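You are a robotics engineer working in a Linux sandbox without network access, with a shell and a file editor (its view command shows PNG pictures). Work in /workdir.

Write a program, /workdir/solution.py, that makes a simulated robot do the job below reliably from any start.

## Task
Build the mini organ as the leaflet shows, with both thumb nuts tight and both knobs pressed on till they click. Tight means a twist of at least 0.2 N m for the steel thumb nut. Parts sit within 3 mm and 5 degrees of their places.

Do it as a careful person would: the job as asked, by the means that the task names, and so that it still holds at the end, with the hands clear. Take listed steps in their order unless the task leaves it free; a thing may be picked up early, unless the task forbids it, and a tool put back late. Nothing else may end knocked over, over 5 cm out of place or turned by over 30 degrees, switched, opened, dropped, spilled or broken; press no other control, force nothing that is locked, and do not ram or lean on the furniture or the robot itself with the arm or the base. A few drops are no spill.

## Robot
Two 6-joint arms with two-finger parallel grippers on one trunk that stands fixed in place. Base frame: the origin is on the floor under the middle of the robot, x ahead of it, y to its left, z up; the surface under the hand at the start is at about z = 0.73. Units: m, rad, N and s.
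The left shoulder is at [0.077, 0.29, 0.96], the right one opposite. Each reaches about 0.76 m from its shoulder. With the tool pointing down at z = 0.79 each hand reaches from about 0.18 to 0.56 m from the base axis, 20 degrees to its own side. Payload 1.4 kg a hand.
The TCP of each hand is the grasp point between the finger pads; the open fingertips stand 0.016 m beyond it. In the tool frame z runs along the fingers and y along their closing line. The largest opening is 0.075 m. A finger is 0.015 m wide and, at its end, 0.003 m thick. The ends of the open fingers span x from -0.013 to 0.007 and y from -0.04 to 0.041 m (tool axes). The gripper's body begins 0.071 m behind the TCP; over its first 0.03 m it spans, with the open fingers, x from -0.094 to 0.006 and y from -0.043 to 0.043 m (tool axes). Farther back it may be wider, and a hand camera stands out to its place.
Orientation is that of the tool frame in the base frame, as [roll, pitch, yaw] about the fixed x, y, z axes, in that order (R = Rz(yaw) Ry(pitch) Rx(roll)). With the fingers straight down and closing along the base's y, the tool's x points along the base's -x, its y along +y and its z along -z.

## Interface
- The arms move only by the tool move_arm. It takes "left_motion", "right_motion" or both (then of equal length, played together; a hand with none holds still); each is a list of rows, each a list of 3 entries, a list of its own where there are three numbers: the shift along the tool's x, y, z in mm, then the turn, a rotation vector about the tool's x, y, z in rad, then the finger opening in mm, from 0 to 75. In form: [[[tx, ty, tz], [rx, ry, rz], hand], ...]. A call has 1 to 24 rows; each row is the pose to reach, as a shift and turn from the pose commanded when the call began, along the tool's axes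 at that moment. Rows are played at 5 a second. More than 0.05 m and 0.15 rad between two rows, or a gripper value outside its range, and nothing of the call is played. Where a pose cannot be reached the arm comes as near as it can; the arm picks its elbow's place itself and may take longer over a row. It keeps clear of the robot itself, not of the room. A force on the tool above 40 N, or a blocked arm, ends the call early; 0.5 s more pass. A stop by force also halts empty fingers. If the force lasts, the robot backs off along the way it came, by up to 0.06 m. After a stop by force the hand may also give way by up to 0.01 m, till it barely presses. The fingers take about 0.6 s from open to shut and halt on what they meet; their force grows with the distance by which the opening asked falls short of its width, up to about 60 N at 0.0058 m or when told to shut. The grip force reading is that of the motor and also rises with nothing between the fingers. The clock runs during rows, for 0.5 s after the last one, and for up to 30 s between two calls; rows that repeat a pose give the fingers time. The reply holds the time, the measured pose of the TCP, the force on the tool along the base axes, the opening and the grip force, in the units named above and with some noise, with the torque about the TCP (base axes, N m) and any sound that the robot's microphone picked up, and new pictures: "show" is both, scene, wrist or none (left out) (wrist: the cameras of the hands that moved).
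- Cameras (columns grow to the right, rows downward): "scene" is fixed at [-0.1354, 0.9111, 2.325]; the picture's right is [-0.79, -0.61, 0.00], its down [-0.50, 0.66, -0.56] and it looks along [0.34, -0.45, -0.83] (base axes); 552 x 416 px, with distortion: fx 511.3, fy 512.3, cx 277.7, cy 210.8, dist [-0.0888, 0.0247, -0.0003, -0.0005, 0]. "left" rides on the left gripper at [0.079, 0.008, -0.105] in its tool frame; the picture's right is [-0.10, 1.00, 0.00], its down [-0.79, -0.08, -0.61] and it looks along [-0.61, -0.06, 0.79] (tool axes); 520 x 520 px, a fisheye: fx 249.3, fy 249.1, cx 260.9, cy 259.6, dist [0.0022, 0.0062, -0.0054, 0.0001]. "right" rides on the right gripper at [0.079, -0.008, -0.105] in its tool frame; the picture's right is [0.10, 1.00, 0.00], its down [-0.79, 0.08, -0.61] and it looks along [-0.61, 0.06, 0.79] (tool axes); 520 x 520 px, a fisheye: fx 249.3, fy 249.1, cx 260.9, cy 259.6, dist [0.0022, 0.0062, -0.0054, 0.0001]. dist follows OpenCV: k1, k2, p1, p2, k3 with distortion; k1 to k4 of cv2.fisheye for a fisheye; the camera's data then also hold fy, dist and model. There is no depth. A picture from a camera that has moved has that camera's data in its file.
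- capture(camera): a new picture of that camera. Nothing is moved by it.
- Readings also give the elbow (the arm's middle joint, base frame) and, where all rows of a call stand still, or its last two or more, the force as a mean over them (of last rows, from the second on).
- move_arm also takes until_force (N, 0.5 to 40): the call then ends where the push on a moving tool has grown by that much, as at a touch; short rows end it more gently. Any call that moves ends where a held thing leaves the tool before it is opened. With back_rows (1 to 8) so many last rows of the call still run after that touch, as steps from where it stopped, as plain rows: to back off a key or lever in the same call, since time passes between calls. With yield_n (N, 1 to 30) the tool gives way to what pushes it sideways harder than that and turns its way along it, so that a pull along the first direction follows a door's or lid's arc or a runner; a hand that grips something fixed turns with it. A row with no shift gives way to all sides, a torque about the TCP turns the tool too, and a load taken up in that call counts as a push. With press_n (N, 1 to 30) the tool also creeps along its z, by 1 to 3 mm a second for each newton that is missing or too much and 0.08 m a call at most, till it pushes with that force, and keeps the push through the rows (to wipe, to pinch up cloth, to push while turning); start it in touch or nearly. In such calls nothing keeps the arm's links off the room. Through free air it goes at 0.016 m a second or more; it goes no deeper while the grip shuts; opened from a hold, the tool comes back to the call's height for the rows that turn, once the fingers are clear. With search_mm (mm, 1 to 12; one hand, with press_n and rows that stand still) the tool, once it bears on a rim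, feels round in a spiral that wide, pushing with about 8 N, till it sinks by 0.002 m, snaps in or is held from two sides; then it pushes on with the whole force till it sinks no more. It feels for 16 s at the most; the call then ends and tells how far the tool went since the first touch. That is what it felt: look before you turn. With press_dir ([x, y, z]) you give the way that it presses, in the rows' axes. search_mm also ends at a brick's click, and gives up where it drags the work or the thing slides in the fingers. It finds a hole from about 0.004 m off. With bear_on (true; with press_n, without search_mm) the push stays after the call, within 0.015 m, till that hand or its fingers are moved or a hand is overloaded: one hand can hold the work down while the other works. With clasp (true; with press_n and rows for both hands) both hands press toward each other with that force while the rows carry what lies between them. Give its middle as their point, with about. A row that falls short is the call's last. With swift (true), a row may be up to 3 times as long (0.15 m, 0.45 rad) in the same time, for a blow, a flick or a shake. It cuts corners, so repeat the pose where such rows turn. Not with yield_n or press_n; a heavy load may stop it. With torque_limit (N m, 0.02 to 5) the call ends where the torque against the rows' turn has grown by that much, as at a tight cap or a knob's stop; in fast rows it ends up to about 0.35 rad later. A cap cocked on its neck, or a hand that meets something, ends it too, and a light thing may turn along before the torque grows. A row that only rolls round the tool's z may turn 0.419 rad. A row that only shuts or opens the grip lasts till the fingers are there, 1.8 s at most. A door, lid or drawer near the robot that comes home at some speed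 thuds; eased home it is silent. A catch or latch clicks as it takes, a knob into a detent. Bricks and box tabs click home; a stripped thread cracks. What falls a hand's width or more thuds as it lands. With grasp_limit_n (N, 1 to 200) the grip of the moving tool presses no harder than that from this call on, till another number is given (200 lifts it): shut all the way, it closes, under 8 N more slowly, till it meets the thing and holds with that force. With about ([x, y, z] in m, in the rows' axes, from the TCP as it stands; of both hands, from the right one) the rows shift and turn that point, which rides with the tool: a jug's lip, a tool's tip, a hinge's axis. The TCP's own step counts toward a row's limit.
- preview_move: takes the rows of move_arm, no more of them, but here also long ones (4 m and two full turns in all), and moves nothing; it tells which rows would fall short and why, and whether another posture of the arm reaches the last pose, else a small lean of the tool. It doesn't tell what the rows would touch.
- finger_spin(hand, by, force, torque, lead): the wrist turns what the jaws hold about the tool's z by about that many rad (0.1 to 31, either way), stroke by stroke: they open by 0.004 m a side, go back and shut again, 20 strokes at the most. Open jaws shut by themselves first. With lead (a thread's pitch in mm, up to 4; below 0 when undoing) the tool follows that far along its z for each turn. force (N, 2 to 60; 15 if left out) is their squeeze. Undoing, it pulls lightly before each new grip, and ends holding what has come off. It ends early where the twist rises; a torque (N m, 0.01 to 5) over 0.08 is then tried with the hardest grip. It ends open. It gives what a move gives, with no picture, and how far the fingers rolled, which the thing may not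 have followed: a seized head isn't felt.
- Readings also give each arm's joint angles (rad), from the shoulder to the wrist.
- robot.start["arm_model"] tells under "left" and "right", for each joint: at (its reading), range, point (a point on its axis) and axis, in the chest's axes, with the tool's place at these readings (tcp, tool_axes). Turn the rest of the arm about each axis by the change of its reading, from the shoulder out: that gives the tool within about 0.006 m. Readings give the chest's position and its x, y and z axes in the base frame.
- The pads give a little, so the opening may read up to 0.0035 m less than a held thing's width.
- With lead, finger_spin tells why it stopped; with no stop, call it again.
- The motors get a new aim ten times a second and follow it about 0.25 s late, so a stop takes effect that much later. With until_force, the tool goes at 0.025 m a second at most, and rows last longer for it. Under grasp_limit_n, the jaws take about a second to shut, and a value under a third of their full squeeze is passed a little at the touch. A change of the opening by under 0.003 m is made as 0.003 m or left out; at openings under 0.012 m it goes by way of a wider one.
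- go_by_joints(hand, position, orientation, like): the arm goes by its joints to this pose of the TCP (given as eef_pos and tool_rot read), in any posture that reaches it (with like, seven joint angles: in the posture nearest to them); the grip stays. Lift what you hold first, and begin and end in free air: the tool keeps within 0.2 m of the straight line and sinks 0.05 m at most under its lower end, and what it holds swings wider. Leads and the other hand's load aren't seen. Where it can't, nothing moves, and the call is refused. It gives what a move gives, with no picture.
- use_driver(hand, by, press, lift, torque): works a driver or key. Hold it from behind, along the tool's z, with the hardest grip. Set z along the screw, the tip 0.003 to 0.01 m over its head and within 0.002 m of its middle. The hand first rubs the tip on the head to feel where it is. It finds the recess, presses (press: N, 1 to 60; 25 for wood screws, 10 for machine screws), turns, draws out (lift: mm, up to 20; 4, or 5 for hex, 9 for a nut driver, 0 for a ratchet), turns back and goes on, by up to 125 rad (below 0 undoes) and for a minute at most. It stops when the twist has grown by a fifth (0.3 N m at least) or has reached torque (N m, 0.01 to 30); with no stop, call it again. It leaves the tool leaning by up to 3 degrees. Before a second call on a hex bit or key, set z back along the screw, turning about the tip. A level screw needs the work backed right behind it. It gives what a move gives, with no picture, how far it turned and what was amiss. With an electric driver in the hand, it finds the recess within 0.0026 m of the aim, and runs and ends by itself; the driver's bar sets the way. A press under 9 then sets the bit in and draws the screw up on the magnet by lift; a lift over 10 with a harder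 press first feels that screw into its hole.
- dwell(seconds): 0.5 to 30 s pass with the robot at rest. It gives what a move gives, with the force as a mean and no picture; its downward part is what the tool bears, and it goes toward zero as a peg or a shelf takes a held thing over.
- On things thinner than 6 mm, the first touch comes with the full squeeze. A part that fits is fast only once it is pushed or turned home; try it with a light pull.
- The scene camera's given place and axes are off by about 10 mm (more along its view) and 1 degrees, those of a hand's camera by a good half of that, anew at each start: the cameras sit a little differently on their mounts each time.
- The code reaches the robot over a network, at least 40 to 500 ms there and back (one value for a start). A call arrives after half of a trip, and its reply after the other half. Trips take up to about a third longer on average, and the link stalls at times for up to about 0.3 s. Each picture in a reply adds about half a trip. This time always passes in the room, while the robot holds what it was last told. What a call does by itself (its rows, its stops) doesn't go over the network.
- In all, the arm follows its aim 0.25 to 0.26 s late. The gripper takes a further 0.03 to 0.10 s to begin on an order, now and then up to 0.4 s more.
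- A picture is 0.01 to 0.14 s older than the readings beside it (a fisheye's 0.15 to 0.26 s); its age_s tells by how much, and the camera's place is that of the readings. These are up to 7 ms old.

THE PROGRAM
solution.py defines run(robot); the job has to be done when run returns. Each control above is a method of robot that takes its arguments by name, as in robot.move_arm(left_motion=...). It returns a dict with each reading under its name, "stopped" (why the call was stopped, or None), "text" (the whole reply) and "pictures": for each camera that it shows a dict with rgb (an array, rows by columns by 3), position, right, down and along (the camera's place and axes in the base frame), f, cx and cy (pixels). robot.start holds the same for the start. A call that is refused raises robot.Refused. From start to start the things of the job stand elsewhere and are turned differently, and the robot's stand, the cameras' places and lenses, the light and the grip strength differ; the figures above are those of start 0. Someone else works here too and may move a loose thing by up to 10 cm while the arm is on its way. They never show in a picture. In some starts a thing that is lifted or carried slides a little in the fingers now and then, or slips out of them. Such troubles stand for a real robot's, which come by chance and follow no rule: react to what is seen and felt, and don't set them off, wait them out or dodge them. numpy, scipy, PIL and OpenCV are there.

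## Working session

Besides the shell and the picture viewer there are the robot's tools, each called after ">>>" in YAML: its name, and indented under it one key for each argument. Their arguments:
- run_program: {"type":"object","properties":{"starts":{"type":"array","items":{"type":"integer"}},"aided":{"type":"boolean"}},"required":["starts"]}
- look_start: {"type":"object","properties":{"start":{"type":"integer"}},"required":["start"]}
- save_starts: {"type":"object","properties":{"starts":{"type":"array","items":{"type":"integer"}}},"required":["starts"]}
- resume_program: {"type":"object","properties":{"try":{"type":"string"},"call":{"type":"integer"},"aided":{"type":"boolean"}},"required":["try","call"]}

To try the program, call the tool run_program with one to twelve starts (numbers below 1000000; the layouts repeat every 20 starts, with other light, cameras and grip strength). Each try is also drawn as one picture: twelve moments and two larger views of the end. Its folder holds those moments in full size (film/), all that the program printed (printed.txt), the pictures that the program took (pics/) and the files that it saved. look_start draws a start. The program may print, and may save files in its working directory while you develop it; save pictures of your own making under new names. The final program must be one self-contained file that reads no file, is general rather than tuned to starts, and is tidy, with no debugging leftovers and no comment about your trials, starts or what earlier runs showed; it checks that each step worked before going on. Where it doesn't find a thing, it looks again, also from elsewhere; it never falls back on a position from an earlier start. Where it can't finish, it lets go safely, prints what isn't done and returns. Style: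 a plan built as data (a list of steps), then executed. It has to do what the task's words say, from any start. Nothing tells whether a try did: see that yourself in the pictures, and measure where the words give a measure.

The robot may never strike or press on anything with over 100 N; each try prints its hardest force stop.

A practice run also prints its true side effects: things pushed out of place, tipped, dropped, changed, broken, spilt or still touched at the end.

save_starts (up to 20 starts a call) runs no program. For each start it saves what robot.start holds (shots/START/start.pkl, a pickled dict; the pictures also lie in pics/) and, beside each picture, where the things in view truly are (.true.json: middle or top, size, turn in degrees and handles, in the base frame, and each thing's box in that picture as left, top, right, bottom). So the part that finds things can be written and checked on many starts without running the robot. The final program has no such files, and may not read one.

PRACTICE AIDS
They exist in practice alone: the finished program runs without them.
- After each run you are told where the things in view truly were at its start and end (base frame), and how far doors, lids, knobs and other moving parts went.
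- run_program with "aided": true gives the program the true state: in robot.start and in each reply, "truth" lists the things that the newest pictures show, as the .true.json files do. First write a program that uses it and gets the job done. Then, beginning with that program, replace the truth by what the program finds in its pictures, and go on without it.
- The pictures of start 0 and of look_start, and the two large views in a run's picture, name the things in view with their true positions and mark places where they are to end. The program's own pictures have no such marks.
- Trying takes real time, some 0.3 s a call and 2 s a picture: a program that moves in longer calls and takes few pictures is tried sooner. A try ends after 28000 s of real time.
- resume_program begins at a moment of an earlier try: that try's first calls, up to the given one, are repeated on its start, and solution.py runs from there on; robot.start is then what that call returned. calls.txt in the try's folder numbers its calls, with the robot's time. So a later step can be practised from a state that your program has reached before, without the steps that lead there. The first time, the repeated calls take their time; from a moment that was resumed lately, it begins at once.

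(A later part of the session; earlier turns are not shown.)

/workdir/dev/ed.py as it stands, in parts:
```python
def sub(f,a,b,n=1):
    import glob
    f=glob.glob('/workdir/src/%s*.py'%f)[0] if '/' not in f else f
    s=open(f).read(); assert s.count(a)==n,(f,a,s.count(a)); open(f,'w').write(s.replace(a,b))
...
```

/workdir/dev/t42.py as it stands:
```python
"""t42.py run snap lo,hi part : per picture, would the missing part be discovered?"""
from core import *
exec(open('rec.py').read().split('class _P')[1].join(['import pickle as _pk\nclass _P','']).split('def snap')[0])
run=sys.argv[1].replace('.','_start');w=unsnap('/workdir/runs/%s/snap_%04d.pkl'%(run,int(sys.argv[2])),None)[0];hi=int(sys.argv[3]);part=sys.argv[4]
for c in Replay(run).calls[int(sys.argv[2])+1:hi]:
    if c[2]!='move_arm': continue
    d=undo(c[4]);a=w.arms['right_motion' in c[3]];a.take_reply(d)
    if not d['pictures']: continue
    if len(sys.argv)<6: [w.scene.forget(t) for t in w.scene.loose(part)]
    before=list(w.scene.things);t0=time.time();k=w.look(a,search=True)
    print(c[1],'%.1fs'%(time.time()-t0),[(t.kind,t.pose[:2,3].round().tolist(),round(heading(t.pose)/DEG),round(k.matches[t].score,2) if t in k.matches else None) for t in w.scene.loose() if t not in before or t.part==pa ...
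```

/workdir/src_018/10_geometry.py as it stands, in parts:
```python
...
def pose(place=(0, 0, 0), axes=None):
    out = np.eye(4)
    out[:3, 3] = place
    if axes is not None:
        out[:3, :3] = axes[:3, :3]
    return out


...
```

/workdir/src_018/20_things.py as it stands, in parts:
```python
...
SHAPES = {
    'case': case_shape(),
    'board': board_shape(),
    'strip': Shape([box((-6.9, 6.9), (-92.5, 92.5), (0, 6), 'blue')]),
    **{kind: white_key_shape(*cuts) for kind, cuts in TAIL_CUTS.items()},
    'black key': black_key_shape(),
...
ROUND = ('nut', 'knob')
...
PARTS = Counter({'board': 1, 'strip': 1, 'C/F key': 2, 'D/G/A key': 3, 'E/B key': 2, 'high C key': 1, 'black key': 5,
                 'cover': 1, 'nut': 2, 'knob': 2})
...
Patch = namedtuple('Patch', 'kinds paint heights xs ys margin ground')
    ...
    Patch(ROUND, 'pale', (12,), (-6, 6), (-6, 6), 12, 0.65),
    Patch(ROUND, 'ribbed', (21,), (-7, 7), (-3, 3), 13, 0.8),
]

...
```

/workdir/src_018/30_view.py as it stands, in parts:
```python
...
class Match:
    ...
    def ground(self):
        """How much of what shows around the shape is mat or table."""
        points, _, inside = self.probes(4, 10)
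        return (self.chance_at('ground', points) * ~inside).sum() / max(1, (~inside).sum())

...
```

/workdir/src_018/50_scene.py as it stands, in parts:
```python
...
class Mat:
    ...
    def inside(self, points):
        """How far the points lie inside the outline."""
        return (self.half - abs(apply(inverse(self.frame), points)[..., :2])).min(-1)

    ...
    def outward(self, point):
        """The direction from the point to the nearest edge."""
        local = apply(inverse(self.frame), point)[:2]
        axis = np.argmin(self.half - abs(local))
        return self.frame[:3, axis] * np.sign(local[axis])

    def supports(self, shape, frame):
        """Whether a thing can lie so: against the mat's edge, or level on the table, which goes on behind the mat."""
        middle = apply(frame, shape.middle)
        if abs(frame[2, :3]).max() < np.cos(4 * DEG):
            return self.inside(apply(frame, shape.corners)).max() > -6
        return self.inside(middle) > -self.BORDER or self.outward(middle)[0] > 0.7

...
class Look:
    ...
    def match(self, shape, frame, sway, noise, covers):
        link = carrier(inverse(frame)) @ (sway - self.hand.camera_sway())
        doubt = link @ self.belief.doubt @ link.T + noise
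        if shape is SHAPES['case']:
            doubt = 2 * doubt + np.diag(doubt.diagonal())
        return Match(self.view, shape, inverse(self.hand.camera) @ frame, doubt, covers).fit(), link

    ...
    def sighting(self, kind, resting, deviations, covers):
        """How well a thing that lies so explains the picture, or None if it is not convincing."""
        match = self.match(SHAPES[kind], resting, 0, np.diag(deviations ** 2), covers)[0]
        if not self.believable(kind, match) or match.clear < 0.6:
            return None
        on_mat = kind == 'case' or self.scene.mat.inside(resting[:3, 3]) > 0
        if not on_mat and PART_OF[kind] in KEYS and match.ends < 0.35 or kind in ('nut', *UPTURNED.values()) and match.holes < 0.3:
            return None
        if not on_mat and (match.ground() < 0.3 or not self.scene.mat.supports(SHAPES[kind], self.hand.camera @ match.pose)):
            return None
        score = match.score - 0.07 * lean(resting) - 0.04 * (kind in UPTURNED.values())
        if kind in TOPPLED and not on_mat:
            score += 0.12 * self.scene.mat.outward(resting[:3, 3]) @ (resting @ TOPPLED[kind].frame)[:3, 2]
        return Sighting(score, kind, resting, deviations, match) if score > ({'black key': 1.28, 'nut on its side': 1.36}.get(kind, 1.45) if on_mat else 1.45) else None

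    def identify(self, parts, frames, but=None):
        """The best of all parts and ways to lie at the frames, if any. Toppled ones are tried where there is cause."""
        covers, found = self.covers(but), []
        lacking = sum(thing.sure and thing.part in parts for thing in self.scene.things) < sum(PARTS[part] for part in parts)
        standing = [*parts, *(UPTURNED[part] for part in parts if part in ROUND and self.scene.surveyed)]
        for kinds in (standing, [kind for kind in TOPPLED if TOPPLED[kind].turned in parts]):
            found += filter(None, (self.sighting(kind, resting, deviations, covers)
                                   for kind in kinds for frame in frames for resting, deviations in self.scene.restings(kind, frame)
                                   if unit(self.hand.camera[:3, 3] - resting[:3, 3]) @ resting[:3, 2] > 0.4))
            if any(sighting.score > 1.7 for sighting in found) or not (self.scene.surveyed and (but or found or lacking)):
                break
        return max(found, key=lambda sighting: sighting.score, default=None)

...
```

```bash
cd /workdir; cat src/80_worker.py src/85_handling.py src/88_building.py src/90_plan.py
```

```text
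# ---------------------------------------------------------------- looking around

class Watcher:
    """Both arms, and what they know about the scene."""

    # Places to look at on each side, from the case as it is first found: ahead, outward, and the outward yaw.
    SURVEY = [(-60, 40, -20), (-110, 130, -70), (-100, 250, 0), (-90, 390, 50), (70, 390, 10), (70, 250, -30)]

    def __init__(self, robot):
        self.belief = Belief()
        self.scene = Scene(self.belief)
        self.arms = [Arm(robot, self.belief, name) for name in ('left', 'right')]

    def look(self, arm, target=None, search=False):
        """Learns from a picture. It is searched for all things if asked, and otherwise for those just lost."""
        look, known = Look(self.scene, arm, arm.picture()), len(self.scene.things)
        if arm.finger_views < 6 and arm.gap > WIDE_OPEN - 2:
            look.follow_fingers()
        look.follow_all(target)
        if not self.scene.case:
            look.discover_case()
        if search and self.scene.case:
            self.scene.mat.add(look.view, arm.camera)
            look.discover(PATCHES[1:])
        elif len(self.scene.things) < known:
            look.discover(self.scene.missing())
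        return look

    def give_way_to(self, arm):
        for other in self.arms:
            if other is not arm:
                other.park()

    def look_at(self, arm, place, yaw, search=True):
        tool = arm.viewpoint(place, yaw)
        if tool is not None:
            self.give_way_to(arm)
            arm.opening = WIDE_OPEN
            arm.travel(tool, show='wrist')
            self.look(arm, search=search)

    def survey(self):
        for y, x in itertools.product((30, 180, -150), (420, 520, 320)):
            if not self.scene.case:
                self.look_at(self.arms[y < 0], (x, y), 0, search=False)
        if not self.scene.case:
            raise Stuck('the case is not to be seen')
        middle = self.scene.case.pose[:2, 3]
        for arm in self.arms:
            for ahead, outward, yaw in self.SURVEY:
                self.look_at(arm, middle + (ahead, outward * arm.side), yaw * DEG * arm.side)
        self.scene.surveyed = True
        self.search(self.scene.mat.tour(), lambda: not self.scene.missing())

    def look_down_on(self, place):
        self.look_at(self.arms[int(place[1] < 0)], self.scene.mat.nearest(place), 0)

    def verify(self):
        """Looks again, from elsewhere, at what has only been seen from one place. Of too many, those off the mat go."""
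        for thing in self.scene.loose():
            place = self.scene.mat.nearest(thing.pose[:3, 3])
            for aside in ((0, 0, 0), (-80, 0, 0), (0, -80 * np.sign(place[1]), 0)):
                if thing in self.scene.things and not thing.sure:
                    note('verify', thing.kind, thing.pose[:2, 3])
                    self.look_down_on(place + aside)
            if thing in self.scene.things and not thing.sure:
                self.scene.forget(thing)
        for thing in sorted(self.scene.loose(), key=lambda thing: len(thing.seen_from)):
            if self.scene.mat.inside(thing.pose[:3, 3]) < 0 < sum(map(self.scene.surplus, look_alikes(thing.part))):
                self.scene.forget(thing)

    def search(self, places, found):
        """Looks at one place after the other till the test is met."""
        self.verify()
        for place in places:
            if not found():
                note('search', place, [p.kinds[0] for p in self.scene.missing()])
                self.look_down_on(place)
                self.verify()

    def search_after_loss(self):
        """Looks around the place where a thing was last lost."""
        place, self.scene.last_loss = self.scene.last_loss, None
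        if place is not None:
            self.search(place[:2] + [(0, 0), (60, 90), (-60, 90), (-60, -90), (60, -90)], lambda: not self.scene.missing())

    def look_closely(self, thing):
        thing.best_view = 0.
        self.look_down_on(thing.pose[:3, 3])

    def find(self, part):
        """The loose things that are a certain part. If none is known, its look-alikes and then all places are looked at."""
        self.search_after_loss()
        for thing in sorted(self.scene.loose(), key=lambda thing: thing.best_view):
            if not self.scene.loose(part) and thing.part in look_alikes(part) and self.scene.surplus(thing.part) > 0:
                self.look_closely(thing)
        self.search(self.scene.mat.tour(), lambda: any(len(thing.failed_grasps) != 3 for thing in self.scene.loose(part)))
        if not self.scene.loose(part):
            raise Stuck(f'no {part} is to be seen')
        return self.scene.loose(part)


# ---------------------------------------------------------------- handling things

class Handler(Watcher):
    """Takes things up and puts them down."""

    GRIPS = {'strip': 18, 'board': 40}

    def __init__(self, robot):
        super().__init__(robot)
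        self.planner, self.last_move = Planner(self.scene, self.arms), None

    def approach(self, move):
        """Brings the open fingers to both sides of a thing; False if it is not as it was thought to be."""
        arm, thing, planned = move.arm, move.thing, move.thing.pose
        self.give_way_to(arm)
        arm.opening = WIDE_OPEN
        top = apply(planned, thing.shape.corners)[:, 2].max() - apply(planned @ move.taken, (0, 0, FINGER_TIP))[2]
        near = move.taken @ shift(z=(min(top, 20) + 6) / (planned @ move.taken)[2, 2])
        for way, tool, height in ((arm.travel, move.taken, HOVER), (arm.go, near, 0)):
            way(aloft(thing.pose @ tool, height), show='wrist')
            found, miss = thing in self.look(arm, thing).found, arm.miss(aloft(thing.pose @ tool, height))
            note('pick', thing.kind, found, 'moved', offset(planned, thing.pose) / spread(1, 1), 'miss', miss)
            if not found or length(miss) > 0.2 * height + 13 or (abs(offset(planned, thing.pose)) > spread(10, 12)).any():
                return False
            arm.opening, room = self.planner.opening(thing, thing.pose, move.taken, move.grasp.width)
            if height and (room < 5 or arm.strain(thing.pose @ [near, move.taken]).max() > 1):
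                arm.set_fingers(arm.opening)
        for _ in range(2):
            if abs(arm.miss(thing.pose @ near) @ arm.pose[:3, 1]) > 0.5 * room:
                arm.go(thing.pose @ near @ shift(z=2))
        arm.go(thing.pose @ move.taken, touching=True)
        return length(arm.miss(thing.pose @ move.taken)) < 4

    def pick(self, move):
        """Takes hold of a thing, and tells whether that worked."""
        arm, thing, width = move.arm, move.thing, move.grasp.width
        if self.approach(move):
            origin = thing.pose
            arm.set_fingers(0, grasp_limit_n=self.GRIPS.get(thing.kind, 55))
            error = offset(arm.pose @ shift(z=FINGER_TIP), thing.pose @ move.taken @ shift(z=FINGER_TIP))
            note('shut', error / spread(1, 1), 'gap %.1f of %.1f' % (arm.gap, width), arm.reply[arm.name + '_grip_force'])
            if -4 < arm.gap - width < 2:
                slid = nudged(shift(z=FINGER_TIP), error * (1, 0, 1, 0, 1, 0)) @ shift(z=-FINGER_TIP)
                doubt = spread((0.4, 0.4, 1), (0.3, 0.3, 0.7)) if thing.kind == 'black key' else spread((0.7, 0.7, 1), 1)
                thing.pass_to(arm, slid @ inverse(move.grasp.tool), doubt)
                self.last_move, thing.failed_grasps = move._replace(place=origin), []
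                return True
            arm.set_fingers(max(arm.gap, width) + 7)
            self.belief.loosen(thing, Scene.FLAT)
        note('PICK FAILED', thing.kind)
        arm.rise()
        thing.best_view = 0.
        thing.failed_grasps.append(move.taken)
        if len(thing.failed_grasps) > 5 and thing in self.scene.loose():
            self.scene.forget(thing)
        return False

    def carry(self, move, way, frame, **options):
        """Moves the held thing to a pose in one of the arm's ways, and looks at it there."""
        arm, thing = move.arm, move.thing
        way(frame @ inverse(self.as_held(move)), show='wrist', **options)
        if arm.gap < move.grasp.width - 5:
            self.scene.forget(thing)
            raise Stuck(f'the {thing.part} has slipped out of the fingers')
        look = self.look(arm)
        note('carry', 'FT'[thing in look.found] + 'FT'[self.scene.case in look.found], offset(inverse(move.grasp.tool), thing.local) / spread(1, 1), *(['at', offset(self.scene.case.pose @ move.seat, thing.pose) / spread(1, 1)] if move.seat is not None else []))
        return look

    @staticmethod
    def slide(move):
        """How the held thing has shifted and turned between the pads."""
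        pads = shift(*PADS)
        return offset(pads, move.thing.local @ move.grasp.tool @ pads)

    def as_held(self, move):
        """The thing's pose in the hand, without a wide swing, which setting it down undoes."""
        slide, pads = self.slide(move), shift(*PADS)
        if length(slide[3:]) < 10 * DEG:
            return move.thing.local
        return pads @ shift(*slide[:3]) @ inverse(move.grasp.tool @ pads)

    def put(self, move):
        """Puts the held thing down on the mat. One that was toppled is let go leaning, and falls upright."""
        arm, thing, place = move.arm, move.thing, move.place @ move.grasp.rest
        self.carry(move, arm.travel, shift(z=45) @ place)
        arm.go(shift(z=-0.8) @ place @ inverse(self.as_held(move)), touching=True)
        resting, righted = arm.pose @ self.as_held(move) @ inverse(move.grasp.rest), move.grasp.outcome != thing.kind
        arm.set_fingers(move.grasp.width + 8 if righted else self.planner.opening(thing, place, move.grasp.tool, move.grasp.width)[0])
        thing.kind, thing.best_view = move.grasp.outcome, 0. if righted else thing.best_view
        thing.pass_to(None, flat(*resting[:2, 3], MAT_TOP, heading(resting)), Scene.FLAT if righted else spread((2, 2, 0.3), (0.3, 0.3, 2)))
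        if righted:
            arm.go(arm.pose @ shift(z=-30))
        arm.rise(show='wrist')
        self.look(arm)

    def free_hands(self):
        """Puts down what is still held, and raises both hands."""
        move = self.last_move
        if move and move.thing.parent is move.arm and move.thing in self.scene.things:
            if move.thing is self.scene.case:
                self.leave_case(move)
            else:
                self.put(self.planner.plan_put([move._replace(cost=0)], [], []) or move)
        for arm in self.arms:
            if arm.pose[2, 3] < TRAVEL_HEIGHT - 15:
                arm.set_fingers(arm.gap + 6)
                arm.rise()

    def rake(self, move):
        arm, thing = move.arm, move.thing
        self.give_way_to(arm)
        arm.opening = WIDE_OPEN
        arm.travel(aloft(thing.pose @ move.taken, HOVER), show='wrist')
        if thing in self.look(arm, thing).found:
            step = (move.place - thing.pose)[:2, 3]
            arm.go(thing.pose @ move.taken, touching=True)
            arm.go(shift(*step + 12 * unit(step)) @ thing.pose @ move.taken, pace=15, touching=True)
            thing.pass_to(None, move.place, spread((6, 6, 0.3), (0.3, 0.3, 5)))
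            arm.go(shift(*-6 * unit(step), 25) @ arm.pose)
            self.look_at(arm, move.place[:2, 3], 0)

    def pull(self, move):
        """Draws the case over the mat."""
        arm, case = move.arm, move.thing
        goal = move.place @ inverse(case.local)
        arm.go(goal, push=4 * unit((goal - arm.pose)[:3, 3]), pace=12)
        note('pulled', arm.miss(goal), offset(goal, arm.pose)[3:] / DEG, arm.reply[arm.name + '_contact_force'])
        arm.go(shift(*arm.miss(goal)[:2]) @ goal, touching=True)
        self.leave_case(move)

    def leave_case(self, move):
        arm, case = move.arm, move.thing
        case.pass_to(None, flat(*case.pose[:2, 3], MAT_TOP, heading(case.pose)), spread((5, 5, 0.2), (0.1, 0.1, 4)))
        arm.set_fingers(move.grasp.width + 10)
        arm.rise()
        self.look_at(arm, case.pose[:2, 3] - (40, 0), 0, search=False)
        note('case at', case.pose[:3, 3], heading(case.pose) / DEG)


# ---------------------------------------------------------------- building

class Builder(Handler):
    """Fits the parts into the case."""

    # How far over its seat a part first meets the pins that guide it, and where these enter it.
    ENTRIES = {'board': (7, [(0, 66, 0), (0, -66, 0)]), 'strip': (3.5, [(0, 85, 0), (0, -85, 0)]),
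               **dict.fromkeys(WHITE_KEYS, (21, [(58.1, 0, 0), (-51.9, 0, 0)])), 'black key': (21, [(34.7, 0, 0), (-46, 0, 0)]),
               'cover': (23, [(0, STUD_Y, 0), (0, -STUD_Y, 0)]), 'nut': (8, [(0, 0, 0)]), 'knob': (9.5, [(0, 0, 0)])}
    # Where a part is aimed, from its seat, each time that it has not gone on.
    AIMS = np.array([(0, 0), (0, 0), (-2, 1), (2, -1)])
    ZIGZAG = np.array([(7 * (-1) ** (number // 2), y) for number, y in enumerate(np.linspace(-3.5, 3.5, 21))])
    SEATED = spread((0.5, 0.5, 1.5), 0.7)
    # The height at which a nut meets its thread, the opening that clears it, and the twist aimed at (N m).
    THREAD, AROUND_NUT, TIGHT = 5., 38., 0.38

    def clear_way(self, thing, place):
        """Puts aside all that lies between a thing and a place, the largest first, and tells whether that worked."""
        for _ in range(14):
            self.search_after_loss()
            others = sorted(self.planner.in_the_way(thing, place), key=lambda other: -other.shape.radius)
            move = next(filter(None, (self.choose([other], None, [self.planner.swept(thing, place)])
                                      for other in others if other is not self.scene.case)), None)
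            if not move:
                return not others
            if self.pick(move):
                self.put(move)
        return False

    def bring_near(self):
        """Draws the case to where both hands can work on it from above, if there is room for that."""
        place = self.planner.handy_place()
        note('handy', place[:2, 3], 'from', self.scene.case.pose[:2, 3])
        for _ in range(3):
            if length((place - self.scene.case.pose)[:2, 3]) > 9 and self.clear_way(self.scene.case, place):
                move = self.planner.plan_pull(place)
                if move and self.pick(move):
                    self.pull(move)

    def choose(self, things, seat, reserved=()):
        move = None
        for thing in things:
            move = self.planner.plan(thing, seat, reserved, move.cost if move else np.inf) or move
        note('PLAN', move and (move.thing.kind, move.thing.pose[:2, 3].round().tolist(), move.arm.name, 'cost %.1f' % move.cost, apply(move.grasp.tool, (0, 0, 16)).round().tolist(), 'pitch %.0f' % (np.arcsin(-move.grasp.tool[2, 0]) / DEG), move.place is not None and move.place[:2, 3].round().tolist()))
        return move

    def fetch(self, part, seat):
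        """Takes up a part so that it can be seated, and tells how.
< truncated lines 290-295 >
...     things = self.find(part)
            move = self.choose(things, seat)
            if not move and not looked:
                self.look_closely(things[0])
                self.clear_way(things[0], things[0].pose)
                looked = True
            elif not move:
                move = self.planner.plan_rake(things[0])
                note('RAKE', move and move.place[:2, 3])
                if not move or not self.clear_way(move.thing, move.place):
                    self.search(self.scene.mat.tour(), lambda: self.scene.loose(part) != things)
                    raise Stuck(f'the {part} cannot be reached')
                self.rake(move)
            elif self.pick(move):
                if move.place is None:
                    return move
                self.put(move)
        raise Stuck(f'the {part} could not be taken up')

    def over_seat(self, move, height, aim=(0, 0)):
        return self.scene.case.pose @ shift(*aim, height) @ move.seat

    def misfit(self, move):
        """Where the thing's holes are, from their places on the seat, along the axes of the case."""
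        return apply(inverse(self.scene.case.pose) @ move.thing.pose - move.seat, self.ENTRIES[move.thing.kind][1])

    def bring_over(self, part, seat):
        """Fetches a part and holds it well over its seat."""
        move = self.fetch(part, seat)
        look = self.carry(move, move.arm.travel, self.over_seat(move, self.ENTRIES[part][0] + 28))
        if move.thing not in look.found or length(self.misfit(move)[0, :2]) > 20:
            look = self.carry(move, move.arm.travel, self.over_seat(move, self.ENTRIES[part][0] + 28, (-20, 0)))
        if (abs(self.slide(move)) > spread((12, 5, 7), 10)).any():
            raise Stuck(f'the {part} has slid in the fingers')
        return move

    def set_on(self, move, goes_on):
        """Lines the held thing up just over its pins, and tries one aim after the other till it goes on.

        The strip is always rubbed in, since its rails are too low to tell surely whether it rests on them.
        """
        kind = move.thing.kind
        for number, aim in enumerate(self.AIMS):
            for height in (4, 3, 2.5):
                self.carry(move, move.arm.go, self.over_seat(move, self.ENTRIES[kind][0] + height, aim))
                if abs(self.misfit(move)[:, :2] - aim).max() < 1.1:
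                    break
            if goes_on(move, aim) and kind != 'strip':
                return
            note('RUB', kind, self.misfit(move).ravel())
            self.rub(move, aim + self.ZIGZAG * (-1) ** number)
            if goes_on(move, aim):
                return
            note('NOT ON', kind, self.misfit(move).ravel())
            move.arm.go(shift(z=self.ENTRIES[kind][0] + 7 - self.misfit(move)[:, 2].mean()) @ move.arm.pose, touching=True)
        raise Stuck(f'the {kind} does not go on')

    def rub(self, move, aims):
        """Rubs the held thing lightly over the tips of its pins, so that it drops on where they meet its holes."""
        thing, height = move.thing, self.misfit(move)[:, 2].mean()
        touch = apply(thing.local, self.ENTRIES[thing.kind][1][0] if thing.kind in KEYS else (0, 0, 0))
        move.arm.sweep([self.over_seat(move, height, aim) @ inverse(thing.local) for aim in aims], -1.1 * UP, touch)
        self.belief.loosen(self.scene.case, spread((1.5, 1.5, 0), (0, 0, 0.7)))

    def lower(self, move, aim):
        """Lowers the held thing onto its pins, as far as the fingers have room, and tells whether it went down."""
        entry = self.ENTRIES[move.thing.kind][0]
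        held = move.grasp._replace(tool=inverse(move.thing.local))
        drop = min(self.planner.drop(move.thing, move.seat, held, np.arange(0, entry / 2, 1.5)), entry / 2)
        for height in [entry - 7] * (entry > 15) + [drop - 1]:
            self.carry(move, move.arm.go, self.over_seat(move, height, aim), touching=True)
            if self.misfit(move)[:, 2].max() > max(1.15 * height + 3, np.clip(entry - 3.5, 2, 6)):
                return False
        return True

    def let_go(self, move):
        move.thing.pass_to(self.scene.case, move.seat, self.SEATED)
        move.arm.set_fingers(move.grasp.width + 4)

    def off_seat(self, move):
        """Raises the hand, and tells how far from its seat the thing is seen; endless if it is plainly not there."""
        move.arm.rise(show='wrist')
        look = self.look(move.arm, move.thing)
        match = look.matches.get(move.thing)
        note('SEATED', move.thing.kind, move.thing in look.found, offset(move.seat, move.thing.local) / spread(1, 1))
        if match and match.shown > 0.5 and match.paint < 0.2 and match.edges < 0.45:
            return np.inf
        return abs(self.misfit(move) * (1, 1, 0.4 if move.thing.kind == 'strip' else 1)).max()

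    def press(self, move, force):
        """Presses on top of a thing that has been let go, with the fingers shut."""
        arm, tool = move.arm, self.over_seat(move, 0) @ move.grasp.tool
        tips = apply(move.grasp.tool, (0, 0, FINGER_TIP))
        depth = 60 * (1 - move.thing.shape.entries(tips + 60 * UP, tips[None]).min().clip(0, 1))
        arm.set_fingers(0)
        arm.go(shift(z=depth + 16) @ tool)
        for push in (0, force, 0):
            arm.go(shift(z=depth) @ tool, push=-push * UP, touching=True)
        move.thing.pass_to(self.scene.case, move.seat, self.SEATED)

    def confirm(self, move):
        """Checks that a thing is on its seat. If it is not, it counts as loose again."""
        distance, thing = self.off_seat(move), move.thing
        if distance > 5:
            thing.pass_to(None, thing.pose, spread(2, 2))
            if np.isinf(distance):
                self.scene.forget(thing)
            raise Stuck(f'the {thing.kind} is not on its seat')

    def insert(self, part, seat):
        move = self.bring_over(part, seat)
        self.set_on(move, self.lower)
        self.let_go(move)
        if self.off_seat(move) > 2.5:
            self.press(move, 4)
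            self.confirm(move)
        move.thing.pass_to(self.scene.case, shift(z=(move.seat - move.thing.local)[2, 3]) @ move.thing.local, spread(0.4, 0.3))

    def click(self, move, aim):
        """Lowers the held knob onto its shaft and presses, and tells whether it has clicked."""
        arm = move.arm
        arm.sounds = ''
        if self.lower(move, aim):
            tool = shift(z=-1) @ arm.pose
            for force in (18, 27):
                if 'snap' not in arm.sounds:
                    arm.go(tool, push=-force * UP)
                    note('pushed', arm.reply[arm.name + '_contact_force'], arm.sounds)
            arm.go(tool, touching=True)
        return 'snap' in arm.sounds

    def press_on(self, seat):
        move = self.bring_over('knob', seat)
        self.set_on(move, self.click)
        self.let_go(move)
        move.arm.rise()

    def set_nut_on(self, seat):
        """Sets a nut on the start of its thread. It first touches the cover, to learn at what height it hangs."""
        move = self.bring_over('nut', seat)
        arm, beside = move.arm, (0, -24 * np.sign(seat[1, 3]))

        def touch(height, aim):
            arm.go(self.over_seat(move, height, aim) @ inverse(move.thing.local), touching=True)
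            self.carry(move, arm.go, self.over_seat(move, height, aim), push=-2.5 * UP)
            note('touch', (inverse(self.scene.case.pose) @ arm.pose)[2, 3], arm.reply[arm.name + '_contact_force'])
            return (inverse(self.scene.case.pose) @ arm.pose)[2, 3]

        def meets_thread(_, wanted):
            aim = wanted - (0.5, 0)
            for number in range(3):
                if number:
                    aim = aim + 0.6 * (wanted - self.misfit(move)[0, :2]).clip(-2, 2)
                    arm.go(self.over_seat(move, 11, aim) @ inverse(move.thing.local), touching=True)
                height = touch(self.THREAD, aim) - level
                if length(self.misfit(move)[0, :2]) > 6:
                    return False
                if height < self.THREAD - 2.2:
                    move.thing.kind = UPTURNED['nut']
                    self.last_move = self.last_move._replace(grasp=move.grasp._replace(outcome=UPTURNED['nut']))
                    raise Stuck('the nut is upside down')
                if height < self.THREAD + 2.2:
                    return True
            return False

        self.carry(move, arm.go, self.over_seat(move, 11, beside))
        level = touch(0, beside)
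        link = carrier(inverse(move.thing.pose)) @ (move.thing.sway() - self.scene.case.sway())
        self.belief.observe(link[2:3], -self.misfit(move)[:, 2], np.array([0.3]))
        arm.go(shift(z=13) @ arm.pose)
        self.set_on(move, meets_thread)
        move.thing.pass_to(self.scene.case, shift(z=self.THREAD) @ seat, spread((0.3, 0.3, 1), 0.5))
        arm.go(arm.pose, touching=True)
        arm.set_fingers(self.AROUND_NUT)
        return move.thing

    def screw_on(self, seat):
        """Puts a nut on its stud, unless one is there, and turns it down stroke by stroke till it is tight."""
        there = [thing for thing in self.scene.things if thing.parent is self.scene.case and thing.kind == 'nut'
                 and length((thing.local - seat)[:2, 3]) < 10]
        nut = there[0] if there else self.set_nut_on(seat)
        strokes = self.planner.plan_strokes(apply(self.scene.case.pose @ seat, (0, 0, 8.5)))
        if not strokes:
            raise Stuck('the nut cannot be reached for turning')
        arm, axis, first, last = strokes
        tool_at = partial(around_nut, axis)
        note('STROKES', arm.name, first, last, 'lean', lean(axis) / DEG)
        if length(arm.miss(tool_at(first))) > 20 or lean(inverse(axis) @ arm.pose) < 172 * DEG:
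            self.give_way_to(arm)
            arm.opening = self.AROUND_NUT
            arm.travel(tool_at(first, 30), show='wrist')
            self.look(arm, nut)
            arm.go(tool_at(first, 18))
        height = self.THREAD
        for _ in range(int(60 / (first - last)) + 6):
            now = (first + last) / 2 + wrapped(heading(arm.pose) + np.pi - (first + last) / 2)
            arm.opening = self.AROUND_NUT
            arm.sweep([tool_at(yaw, 0.6 * height + 1) for yaw in steps_between(now, first, 0.3)], show='wrist')
            height = self.nut_height(arm, nut, seat)
            arm.opening = 0
            if height > (first - last) / (2 * np.pi) + 0.65:
                arm.sweep([tool_at(yaw, 0.6 * height - 0.5) for yaw in steps_between(first, last, 0.3)], grasp_limit_n=15)
                note('stroke', 'twist %.2f gap %.1f' % (arm.twist, arm.gap), arm.miss(tool_at(last, 0.6 * height - 0.5)))
            elif self.tighten(arm, tool_at, first, last):
                arm.set_fingers(self.AROUND_NUT)
                arm.rise(show='wrist')
                self.look(arm, nut)
                return
        raise Stuck('the nut does not get tight')

    def nut_height(self, arm, nut, seat):
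        """How far over its seat a nut stands on its stud."""
        for lift in (20, 40, 0):
            self.belief.loosen(nut, spread((0, 0, 1), 0))
            if nut in self.look(arm, nut).found and length((nut.local - seat)[:2, 3]) < 4:
                note('NUT', (nut.local - seat)[:3, 3], self.scene.case.pose[:2, 3], heading(self.scene.case.pose) / DEG)
                return float(np.clip((nut.local - seat)[2, 3], 0, self.THREAD + 1))
            note('NUT not seen')
            arm.go(shift(z=lift) @ arm.pose, show='wrist')
        self.scene.forget(nut)
        raise Stuck('the nut has come off its stud')

    def tighten(self, arm, tool_at, first, last):
        """Turns slowly, with a hard grip and pressing the case down, and tells whether the twist got high enough."""
        push = -7 * UP
        arm.sweep([tool_at(first)], push=push, grasp_limit_n=55)
        free = arm.sweep([tool_at(yaw) for yaw in steps_between(first, max(first - 2.1, last + 0.6), 0.1)], push=push, torque_limit=0.2)
        note('slow', free, 'twist %.2f gap %.1f' % (arm.twist, arm.gap), arm.reply[arm.name + '_contact_force'])
        stop = heading(arm.pose) + np.pi
        for number in range(0 if free and arm.twist < 0.12 else 9):
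            arm.sweep([tool_at(stop - 0.07 * (number + 1))], push=push)
            note('lean', 'twist %.2f gap %.1f' % (arm.twist, arm.gap), 'turned %.2f' % wrapped(stop - heading(arm.pose) - np.pi))
            if arm.twist > self.TIGHT or number > 1 and arm.twist < 0.1:
                break
        tight = arm.twist > self.TIGHT - 0.07 and arm.gap > 20
        arm.sweep([tool_at(heading(arm.pose) + np.pi)])
        return tight


# ---------------------------------------------------------------- the plan

Step = namedtuple('Step', 'name action arguments')
ATTEMPTS = 4


def make_plan():
    """The steps of the leaflet, in its order."""
    notes = ['low C', 'D', 'E', 'F', 'G', 'A', 'B', 'high C']
    whites = {'C/F key': (0, 3), 'D/G/A key': (1, 4, 5), 'E/B key': (2, 6), 'high C key': (7,)}
    sides = (('left', 1), ('right', -1))
    return [
        Step('find the parts', Builder.survey, ()),
        Step('draw the case within reach', Builder.bring_near, ()),
        Step('lay the board in', Builder.insert, ('board', shift(SHAFT_X, 0, 16.2))),
        Step('lay the contact strip in', Builder.insert, ('strip', shift(-29, 0, 12))),
        Step('draw the case on, now that there is more room', Builder.bring_near, ()),
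        *(Step(f'put the {notes[number]} key on its pins', Builder.insert, (part, shift(-14.1, WHITE_PLACES[number], 20)))
          for part, numbers in whites.items() for number in numbers),
        *(Step(f'put black key {number} on its pins', Builder.insert, ('black key', shift(9.3, y, 20)))
          for number, y in enumerate(BLACK_PLACES, 1)),
        Step('put the cover on', Builder.insert, ('cover', shift(STUD_X, 0, 42.8))),
        *(Step(f'screw the {name} thumb nut tight', Builder.screw_on, (shift(STUD_X, side * STUD_Y, 54.8),)) for name, side in sides),
        *(Step(f'press the {name} knob on', Builder.press_on, (shift(SHAFT_X + 0.8, side * SHAFT_Y, 56.6),)) for name, side in sides),
    ]


def attempt(robot, builder, step):
    """Tries a step a few times, each time with free hands, and tells whether it got done."""
    for _ in range(ATTEMPTS):
        try:
            builder.free_hands()
            step.action(builder, *step.arguments)
            return True
        except (Stuck, robot.Refused) as trouble:
            note('STUCK', trouble)
            print(f'Trouble with "{step.name}": {trouble}')
    return False


def run(robot):
    builder, plan = Builder(robot), make_plan()
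    while plan and attempt(robot, builder, plan[0]):
        plan.pop(0)
    attempt(robot, builder, Step('take the hands away', Builder.give_way_to, (None,)))
    print('Not done: ' + '; '.join(step.name for step in plan) if plan else 'The organ is built.')
```

```bash
cd /workdir/dev; python - <<'E'
from ed import *
sub('20',"    Patch(ROUND, 'ribbed', (21,), (-7, 7), (-3, 3), 13, 0.8),\n","")
sub('50',"lacking = sum(thing.sure and thing.part in parts for thing in self.scene.things) < sum(PARTS[part] for part in parts)",
"""settled = Counter(thing.part for thing in self.scene.things if thing.sure and self.scene.mat.inside(thing.pose[:3, 3]) > 0)
        lacking = any(settled[part] < PARTS[part] for part in parts)""")
sub('50',"""        if not on_mat and (match.ground() < 0.3 or not self.scene.mat.supports(SHAPES[kind], self.hand.camera @ match.pose)):
""","""        bare = 0.6 if self.scene.mat.outward(resting[:3, 3])[0] > 0.7 else 0.3
        if not on_mat and (match.ground() < bare or not self.scene.mat.supports(SHAPES[kind], self.hand.camera @ match.pose)):
""")
E
sed -n 1,140p ../src/30_view.py; python t42.py 017.87 361 410 nut
```

```text
# ---------------------------------------------------------------- pictures

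# Each paint: the two ends of its range of tints (log of red and of blue over green, less the mat's), the
# width of that range, and its lowest and highest brightness (log, less that of the mat nearby).
PAINTS = {
    'mat': ((0, 0), (0.02, 0.01), 0.035, -0.4, 0.5),
    'table': ((0.27, -0.1), (0.38, -0.18), 0.035, -1., 1.),
    'seam': ((0.1, -0.03), (0.22, -0.08), 0.035, -1., 0.4),
    'brown': ((0.45, -0.04), (0.54, -0.17), 0.035, -1.5, 0.5),
    'orange': ((0.6, -0.27), (0.65, -0.48), 0.045, -1.5, 0.7),
    'felt': ((0.6, 0.1), (0.75, 0.1), 0.06, -1.5, 0.5),
    'red': ((0.9, 0.08), (1.35, 0.03), 0.08, -1.5, 0.3),
    'green': ((-0.22, -0.15), (-0.6, -0.35), 0.05, -1., 0.5),
    'blue': ((0.1, 0.27), (0.14, 0.24), 0.035, -0.4, 1.),
    'white': ((0.19, 0.02), (0.26, 0.08), 0.035, 0., 1.5),
    'steel': ((0.2, 0.15), (0.23, 0.18), 0.035, 0., 1.5),
    'black': ((0.1, 0.07), (0.26, 0.18), 0.04, -2., -0.1),
}
PICTURE_RIM = 272
GRIPPER_PIXELS = np.s_[385:400, 200:320]
CHEST_CORNERS = [(x, y * (CHEST_SIDE + 25), CHEST_TOP) for x, y in ((-100, 1), (CHEST_FRONT + 8, 1), (CHEST_FRONT + 8, -1), (-100, -1))]
CHEST_RIM = np.vstack([np.linspace(CHEST_CORNERS[n - 1], CHEST_CORNERS[n], 120) for n in range(4)])


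class Balance:
    """A camera's colour cast, as the tint of the mat in the picture that has shown most of it.

    The gripper is grey and shows in every picture, which gives a first guess.
    """

    MAT_OVER_GREY = np.float32([-0.215, -0.125])

    def __init__(self):
        self.tint, self.share = None, 0.01

    def correct(self, red, blue):
        tint = guess = np.median(np.dstack([red, blue])[GRIPPER_PIXELS], axis=(0, 1)) + self.MAT_OVER_GREY
        tints = np.c_[red[::4, ::4].ravel(), blue[::4, ::4].ravel()]
        for width in (0.1, 0.07, 0.05):
            near = np.linalg.norm(tints - tint, axis=1) < width
            tint = np.median(tints[near], axis=0) if near.any() else tint
        if near.mean() > self.share and length(tint - guess) < 0.08:
            self.tint, self.share = tint, near.mean()
        tint = guess if self.tint is None else self.tint
        return red - tint[0], blue - tint[1]


class View:
    """One picture of a hand's fisheye camera, with its edges and the chance of each paint at each pixel."""

    def __init__(self, picture, balance, camera):
        self.lens, self.balance = picture, balance
        rgb = picture['rgb'].astype(np.float32)
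        self.grey = rgb.mean(2)
        self.open = self.open_pixels(camera)
        smooth = cv2.GaussianBlur(2.5 * rgb - 1.5 * self.grey[..., None], (0, 0), 0.6)
        self.slopes = [cv2.Sobel(smooth, -1, *order, scale=1 / 8) for order in ((1, 0), (0, 1))]
        self.grain = float(np.median(np.linalg.norm(self.slopes[0][40:300:3, 100:420:3], axis=2)))
        self.chances = self.paint_chances(cv2.GaussianBlur(rgb, (0, 0), 1.) + 8)

    def open_pixels(self, camera):
        """A mask of the pixels that lie inside the picture's rim and do not show the robot's chest."""
        mask = np.zeros_like(self.grey)
        cv2.circle(mask, (round(self.lens['cx']), round(self.lens['cy'])), PICTURE_RIM, 1, -1)
        cv2.rectangle(mask, (0, 0, *mask.shape[::-1]), 0, 8)
        if camera[2, 3] > CHEST_TOP + 10:
            cv2.fillPoly(mask, [self.project(apply(inverse(camera), CHEST_RIM)).astype(np.int32)], 0)
        return mask

    def paint_chances(self, rgb):
        red, green, blue = cv2.split(np.log(rgb))
        red, blue = self.balance.correct(red - green, blue - green)
        mat = (red ** 2 + blue ** 2 < 0.07 ** 2) & (rgb[..., 1] > 30)
        usual = np.median(green[mat][::7]) if mat.mean() > 0.015 else np.float32(4.3)
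        sums = cv2.resize(np.dstack([mat * (green - usual), mat]), None, fx=1 / 8, fy=1 / 8, interpolation=cv2.INTER_AREA)
        sums = cv2.GaussianBlur(sums, (0, 0), 2.5)
        bright = green - usual - cv2.resize(sums[..., 0] / (sums[..., 1] + 0.02), green.shape[::-1])
        noise = (0.6 * self.grain / rgb[..., 1]) ** 2
        chances = {}
        for paint, ((red0, blue0), (red1, blue1), width, darkest, brightest) in PAINTS.items():
            u, v, du, dv = red - red0, blue - blue0, red1 - red0, blue1 - blue0
            share = ((u * du + v * dv) / (du * du + dv * dv)).clip(0, 1)
            away = ((u - share * du) ** 2 + (v - share * dv) ** 2) / (width ** 2 + noise)
            away += ((bright - bright.clip(darkest, brightest)) / 0.2) ** 2
            chances[paint] = np.square(np.square(1 / (1 + away / 8)))
        total = sum(chances.values()) + 0.02
        chances = {paint: chance / total for paint, chance in chances.items()}
        chances['grey'] = chances['black'] + chances['steel'] + chances['white']
        chances['finger'] = chances['grey'] * (green < usual + 0.15)
        chances['black'] += chances['steel'] * (bright < 0.25) + chances['mat'] * (-2 * bright - 0.3).clip(0, 0.6)
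        chances['felt'] += chances['red']
        chances['ribbed'] = chances['grey'] * (0.2 + 7 * self.ripple()).clip(0, 1)
        chances['pale'] = chances['white'] * (bright > 0.3) + chances['steel'] * (bright > -0.1)
        chances['white'] += chances['steel'] * (bright > 0.45)
        chances['ground'] = chances['mat'] + chances['seam'] + chances['table'] + chances['brown']
        chances['brown'] += (chances['orange'] + chances['table']) / 2
        return chances

    def ripple(self):
        """How deep the fine stripes are at each pixel, where they fill an area."""
        grey, square = np.log(cv2.GaussianBlur(self.grey, (0, 0), 0.6) + 8), np.ones((5, 5), np.uint8)
        depth = cv2.morphologyEx(grey, cv2.MORPH_CLOSE, square) - cv2.morphologyEx(grey, cv2.MORPH_OPEN, square)
        return cv2.medianBlur(depth, 5)

    def project(self, points):
        """The pixels of points that are given in the camera's frame."""
        off_axis = np.hypot(points[..., 0], points[..., 1]) + 1e-9
        angle = np.arctan2(off_axis, points[..., 2]).clip(0, 1.6)
        scale = angle * np.polyval([*self.lens['dist'][::-1], 1], angle * angle) / off_axis
        return np.stack([self.lens['cx'] + self.lens['f'] * scale * points[..., 0],
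                         self.lens['cy'] + self.lens['fy'] * scale * points[..., 1]], -1)

    def holds(self, pixels):
        pixels = pixels.astype(int).clip(0, np.array(self.open.shape[::-1]) - 1)
        return self.open[pixels[..., 1], pixels[..., 0]] > 0

    @staticmethod
    def read(image, pixels, method=cv2.INTER_LINEAR):
        """The image's values at a table of pixels."""
        return cv2.remap(image, pixels.astype(np.float32), None, method)

    def edges_near(self, pixels, normals, reach):
        """For each search line, where edges cross it and how clear they are (0 to 1), at every half pixel."""
        steps = np.arange(-reach - 0.5, reach + 0.6, 0.5)
        lines = pixels[:, None] + normals[:, None] * steps[:, None]
        along_u, along_v = (self.read(slope, lines, cv2.INTER_CUBIC) for slope in self.slopes)
        u, v = normals.T[:, :, None, None].astype(np.float32)
        across = np.linalg.norm(along_u * u + along_v * v, axis=2)
        askew = np.linalg.norm(along_u * v - along_v * u, axis=2)[:, 1:-1]
        before, here, after = across[:, :-2], across[:, 1:-1], across[:, 2:]
        strength = (here - askew - self.grain).clip(0) * ((here > before) & (here >= after))
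        clear = strength / (strength + 1 + self.grain) * np.sqrt(here / (here.max(1, keepdims=True) + 1e-6))
        places = steps[1:-1] + (0.25 * (before - after) / np.minimum(before - 2 * here + after, -1e-6)).clip(-0.5, 0.5)
        return places, clear


class Match:
    """A shape laid over a picture and moved till it fits. Poses are given in the camera's frame.

    `doubt` is the covariance of the expected pose, and `covers` lists the shapes and poses that may hide it.
362 0.8s []
363 1.1s [('nut on its side', [333.0, 132.0], -64, np.float64(1.65))]
364 5.8s []
365 0.4s []
367 0.8s []
368 1.1s []
369 1.0s []
371 2.6s []
372 1.8s [('nut on its side', [334.0, 130.0], -65, np.float64(1.58))]
373 2.5s []
374 1.2s [('nut on its side', [334.0, 130.0], -66, np.float64(1.59))]
376 4.8s []
377 1.7s []
378 4.8s []
380 3.7s []
382 1.4s [('nut on its side', [333.0, 128.0], -63, np.float64(1.75))]
384 1.7s [('nut on its side', [334.0, 130.0], -63, np.float64(1.59))]
385 2.3s [('knob on its side', [617.0, 126.0], -5, np.float64(1.55)), ('nut on its side', [334.0, 130.0], -64, np.float64(1.65))]
387 1.7s [('knob on its side', [620.0, -278.0], 6, np.float64(1.45))]
388 2.7s [('nut on its side', [334.0, 129.0], -61, np.float64(1.49))]
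390 1.3s []
391 0.9s [('nut on its side', [333.0, 131.0], 114, np.float64(1.51))]
393 2.1s []
395 1.8s []
396 1.2s [('nut on its side', [333.0, 132.0], -67, np.float64(1.68))]
397 0.7s [('nut on its side', [334.0, 132.0], -70, np.float64(1.47))]
399 0.9s []
400 1.0s []
401 0.9s []
403 1.2s []
404 1.5s [('nut on its side', [334.0, 129.0], -68, np.float64(1.6))]
405 1.7s [('knob on its side', [619.0, 127.0], 175, np.float64(1.44))]
406 1.4s [('nut on its side', [334.0, 131.0], -66, np.float64(1.58))]
408 4.7s []
409 1.5s []
```

```bash
cd /workdir/dev; sed -n 140,314p ../src/30_view.py; python v.py -s 1.5 -n 2 017.87:385,387
```

```text
    `doubt` is the covariance of the expected pose, and `covers` lists the shapes and poses that may hide it.
    """

    MOST_SAMPLES = 400

    def __init__(self, view, shape, expected, doubt, covers):
        self.view, self.shape, self.expected, self.doubt = view, shape, expected, doubt
        sight = unit(apply(expected, shape.middle))
        self.covers = [(other, inverse(frame)) for other, frame in covers
                       if length(np.cross(apply(frame, other.middle), sight)) < shape.radius + other.radius]
        self.pose, self.firmness = expected, np.linalg.inv(doubt)
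        self.random = np.random.default_rng(0)
        self.edges = self.paint = self.clear = self.holes = 0.
        self.information = np.zeros((6, 6))
        self.pick_samples()

    @property
    def eye(self):
        return inverse(self.pose)[:3, 3]

    @property
    def step(self):
        return offset(self.expected, self.pose)

    @property
    def surprise(self):
        return float(np.sqrt(self.step @ self.firmness @ self.step))

    @property
    def score(self):
        return self.edges + 0.5 * self.paint + 0.5 * self.clear + 0.15 * self.holes

    @property
    def detail(self):
        """How good a view this is: near, steep and unhindered."""
        return self.shown ** 2 * np.sqrt(abs(unit(self.eye)[2])) / max(length(self.eye), 170)

    @property
    def ends(self):
        """How well the worse end of a long shape was found."""
        across, place = abs(self.shape.along[self.index, 0]) < 0.5, self.shape.points[self.index, 0] / self.shape.high[0]
        return min(self.hits[end].sum() / (end.sum() + 1) for end in (across & (place > 0.8), across & (place < -0.8)))

    def in_sight(self, points):
        points = apply(self.pose, points)
        seen = self.view.holds(self.view.project(points))
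        for shape, back in self.covers:
            seen[seen] = ~shape.hides(back[:3, 3], apply(back, points[seen]), 0.5)
        return seen

    def pick_samples(self):
        index = self.shape.edges_seen(self.eye)
        seen = self.in_sight(self.shape.points[index])
        self.shown, self.index = seen.mean(), index[seen]
        if len(self.index) > self.MOST_SAMPLES:
            self.index = self.index[np.linspace(0, len(self.index) - 1, self.MOST_SAMPLES).astype(int)]
        self.visible = len(self.index) >= 16 and self.shown > 0.12

    def motion(self, points):
        """The pixels of the points, and how these move with each of the six numbers of the pose."""
        seen = apply(self.pose, points)
        pixels = self.view.project(seen)
        shifts = (self.view.project(seen[:, None] + 0.01 * self.pose[:3, :3].T) - pixels[:, None]).transpose(0, 2, 1) / 0.01
        return pixels, np.concatenate([shifts, np.cross(points[:, None], shifts)], axis=2)

    def search_lines(self):
        pixels, motion = self.motion(self.shape.points[self.index])
        along = unit(np.einsum('nij,nj->ni', motion[..., :3], self.shape.along[self.index]))
        normals = along[:, ::-1] * (-1, 1)
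        return pixels, normals, np.einsum('ni,nij->nj', normals, motion)

    def probes(self, nearest, farthest):
        """Points so many pixels to both sides of the edges: (points, paint, whether it should show there)."""
        points = self.shape.points[self.index]
        sight = points - self.eye
        aside = unit(np.cross(sight, self.shape.along[self.index])) * np.linalg.norm(sight, axis=1)[:, None]
        aside *= self.random.uniform(nearest, farthest, (len(points), 1)) / self.view.lens['f']
        points = np.vstack([points + aside, points - aside])
        met = self.shape.paints_seen(self.eye, points)
        paints = np.where(met == 'air', np.tile(self.shape.paints[self.shape.owner[self.index]], 2), met)
        keep = np.array([paint in self.view.chances for paint in paints]) & self.in_sight(points)
        return points[keep], paints[keep], met[keep] != 'air'

    def agreement(self, pixels, paints, inside):
        """How well each probe agrees with the picture, for a table of pixels with a column for each."""
        chance = np.zeros(pixels.shape[:2], np.float32)
        for paint in set(paints):
            chance[:, paints == paint] = self.view.read(self.view.chances[paint], pixels[:, paints == paint])
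        return np.where(inside, chance, 1 - chance)

    def fit_paint(self, blur, share):
        """A random search for the pose at which the paints agree best."""
        points, paints, inside = self.probes(1, min(2 + blur, 8))
        if len(points) < 12:
            return
        few = self.random.permutation(len(points))[:150]
        pixels, motion = self.motion(points[few])
        start = self.step
        mean, doubt = np.zeros(6), self.doubt * 1.5 * share
        for _ in range(4 + int(np.log2(blur))):
            steps = self.random.multivariate_normal(mean, doubt, 250, method='cholesky')
            moved = pixels + (steps @ motion.reshape(-1, 6).T).reshape(len(steps), -1, 2)
            score = self.agreement(moved, paints[few], inside[few]).mean(1)
            score -= 0.002 * ((start + steps) @ self.firmness * (start + steps)).sum(1)
            best = steps[np.argsort(score)[-20:]]
            mean, doubt = best[-8:].mean(0), 0.85 * np.cov(best.T) + 0.15 * doubt
        self.pose = nudged(self.pose, mean)
        self.pick_samples()

    def fit_edges(self, reach):
        """Moves the shape onto the edges that lie within so many pixels."""
        pixels, normals, motion = self.search_lines()
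        places, clear = self.view.edges_near(pixels, normals, reach)
        rows, start, step = np.arange(len(pixels)), self.step, np.zeros(6)
        for width in reach * np.array([0.6, 0.45, 0.35, 0.3]):
            weights = clear / (1 + ((places - (motion @ step)[:, None]) / width) ** 2) ** 2
            best = weights.argmax(1)
            weighted = motion.T * weights[rows, best] * min(1, 40 / len(rows)) / (width / 2) ** 2
            self.information = weighted @ motion
            step = np.linalg.solve(self.information + self.firmness, weighted @ places[rows, best] - self.firmness @ start)
        self.hits = ((clear / 0.5).clip(0, 1) * np.exp(-(places - (motion @ step)[:, None]) ** 2 / 1.3)).max(1)
        self.edges = float(self.hits.mean())
        self.pose = nudged(self.pose, step)

    def hole_darkness(self):
        """How plainly the holes are darker than their rims: a half if none is in sight, one for a single dark hole."""
        total = 0.5
        for solid in self.shape.solids:
            middle = solid.corners.mean(0)
            sight = unit(self.eye - middle)
            if (solid.paint == 'hole' and abs(sight[np.ptp(solid.corners, axis=0).argmin()]) > 0.2
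                    and self.in_sight([middle])[0] and not self.shape.hides(self.eye, (middle + 3 * sight)[None], 0)[0]):
                points = np.vstack([middle, middle + 1.8 * (solid.corners - middle)])
                greys = self.view.read(self.view.grey, self.view.project(apply(self.pose, points))[None])[0]
                total += np.clip(4 - 4 * greys[0] / (np.median(greys[1:]) + 1), 0, 1) - 0.5
        return np.clip(total, 0, 1.5)

    def chance_at(self, paint, points):
        return self.view.read(self.view.chances[paint], self.view.project(apply(self.pose, points))[None])[0]

    def ground(self):
        """How much of what shows around the shape is mat or table."""
        points, _, inside = self.probes(4, 10)
        return (self.chance_at('ground', points) * ~inside).sum() / max(1, (~inside).sum())

    def slide(self):
        """The shift along its length at which a shape covers its paint best, which its long edges cannot tell."""
        body, reach = self.shape.solids[0], 70
        axis, half = np.eye(3)[self.shape.high.argmax()], round(self.shape.radius) + 15 + reach
        points = body.corners.mean(0) * (1 - axis) + np.outer(range(-half, half + 1), axis)
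        expected, seen = self.shape.paints_seen(self.eye, points) == body.paint, self.in_sight(points)
        chance = self.chance_at(body.paint, points)
        level = np.percentile(np.r_[0.5, chance[expected & seen]], 75)
        gains = np.correlate((chance / (level + 0.01) - 0.5).clip(-0.5, 0.5) * seen, expected[reach:-reach], 'valid')
        gains -= gains[reach] + 0.15 * abs(np.arange(-reach, reach + 1))
        return axis * (gains.argmax() - reach) * (gains.max() > 2)

    def fit(self):
        if self.visible:
            motion = self.search_lines()[2]
            blur = float(np.sqrt(np.percentile((motion @ self.doubt * motion).sum(1), 90)))
            for share, least in ((1, 1.5), (0.6, 12), (0.4, 16)):
                if blur > least and self.visible:
                    self.fit_paint(blur * share, share)
        if self.visible:
            for reach in (5, 3, 2, 2):
                self.fit_edges(reach)
            points, paints, inside = self.probes(1.5, 4)
            if inside.any():
                agreed = self.agreement(self.view.project(apply(self.pose, points))[None], paints, inside)[0]
                self.paint, self.clear = agreed[inside].mean(), agreed[~inside].sum() / max(1, (~inside).sum())
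            self.holes = self.hole_darkness()
        return self


017.87 385 [('cove', 'case', '0.68 0.92 0.94 0.50 0.74 1.12')]
017.87 387 [('cove', 'case', '0.71 0.91 0.95 0.50 0.75 1.08')]
```

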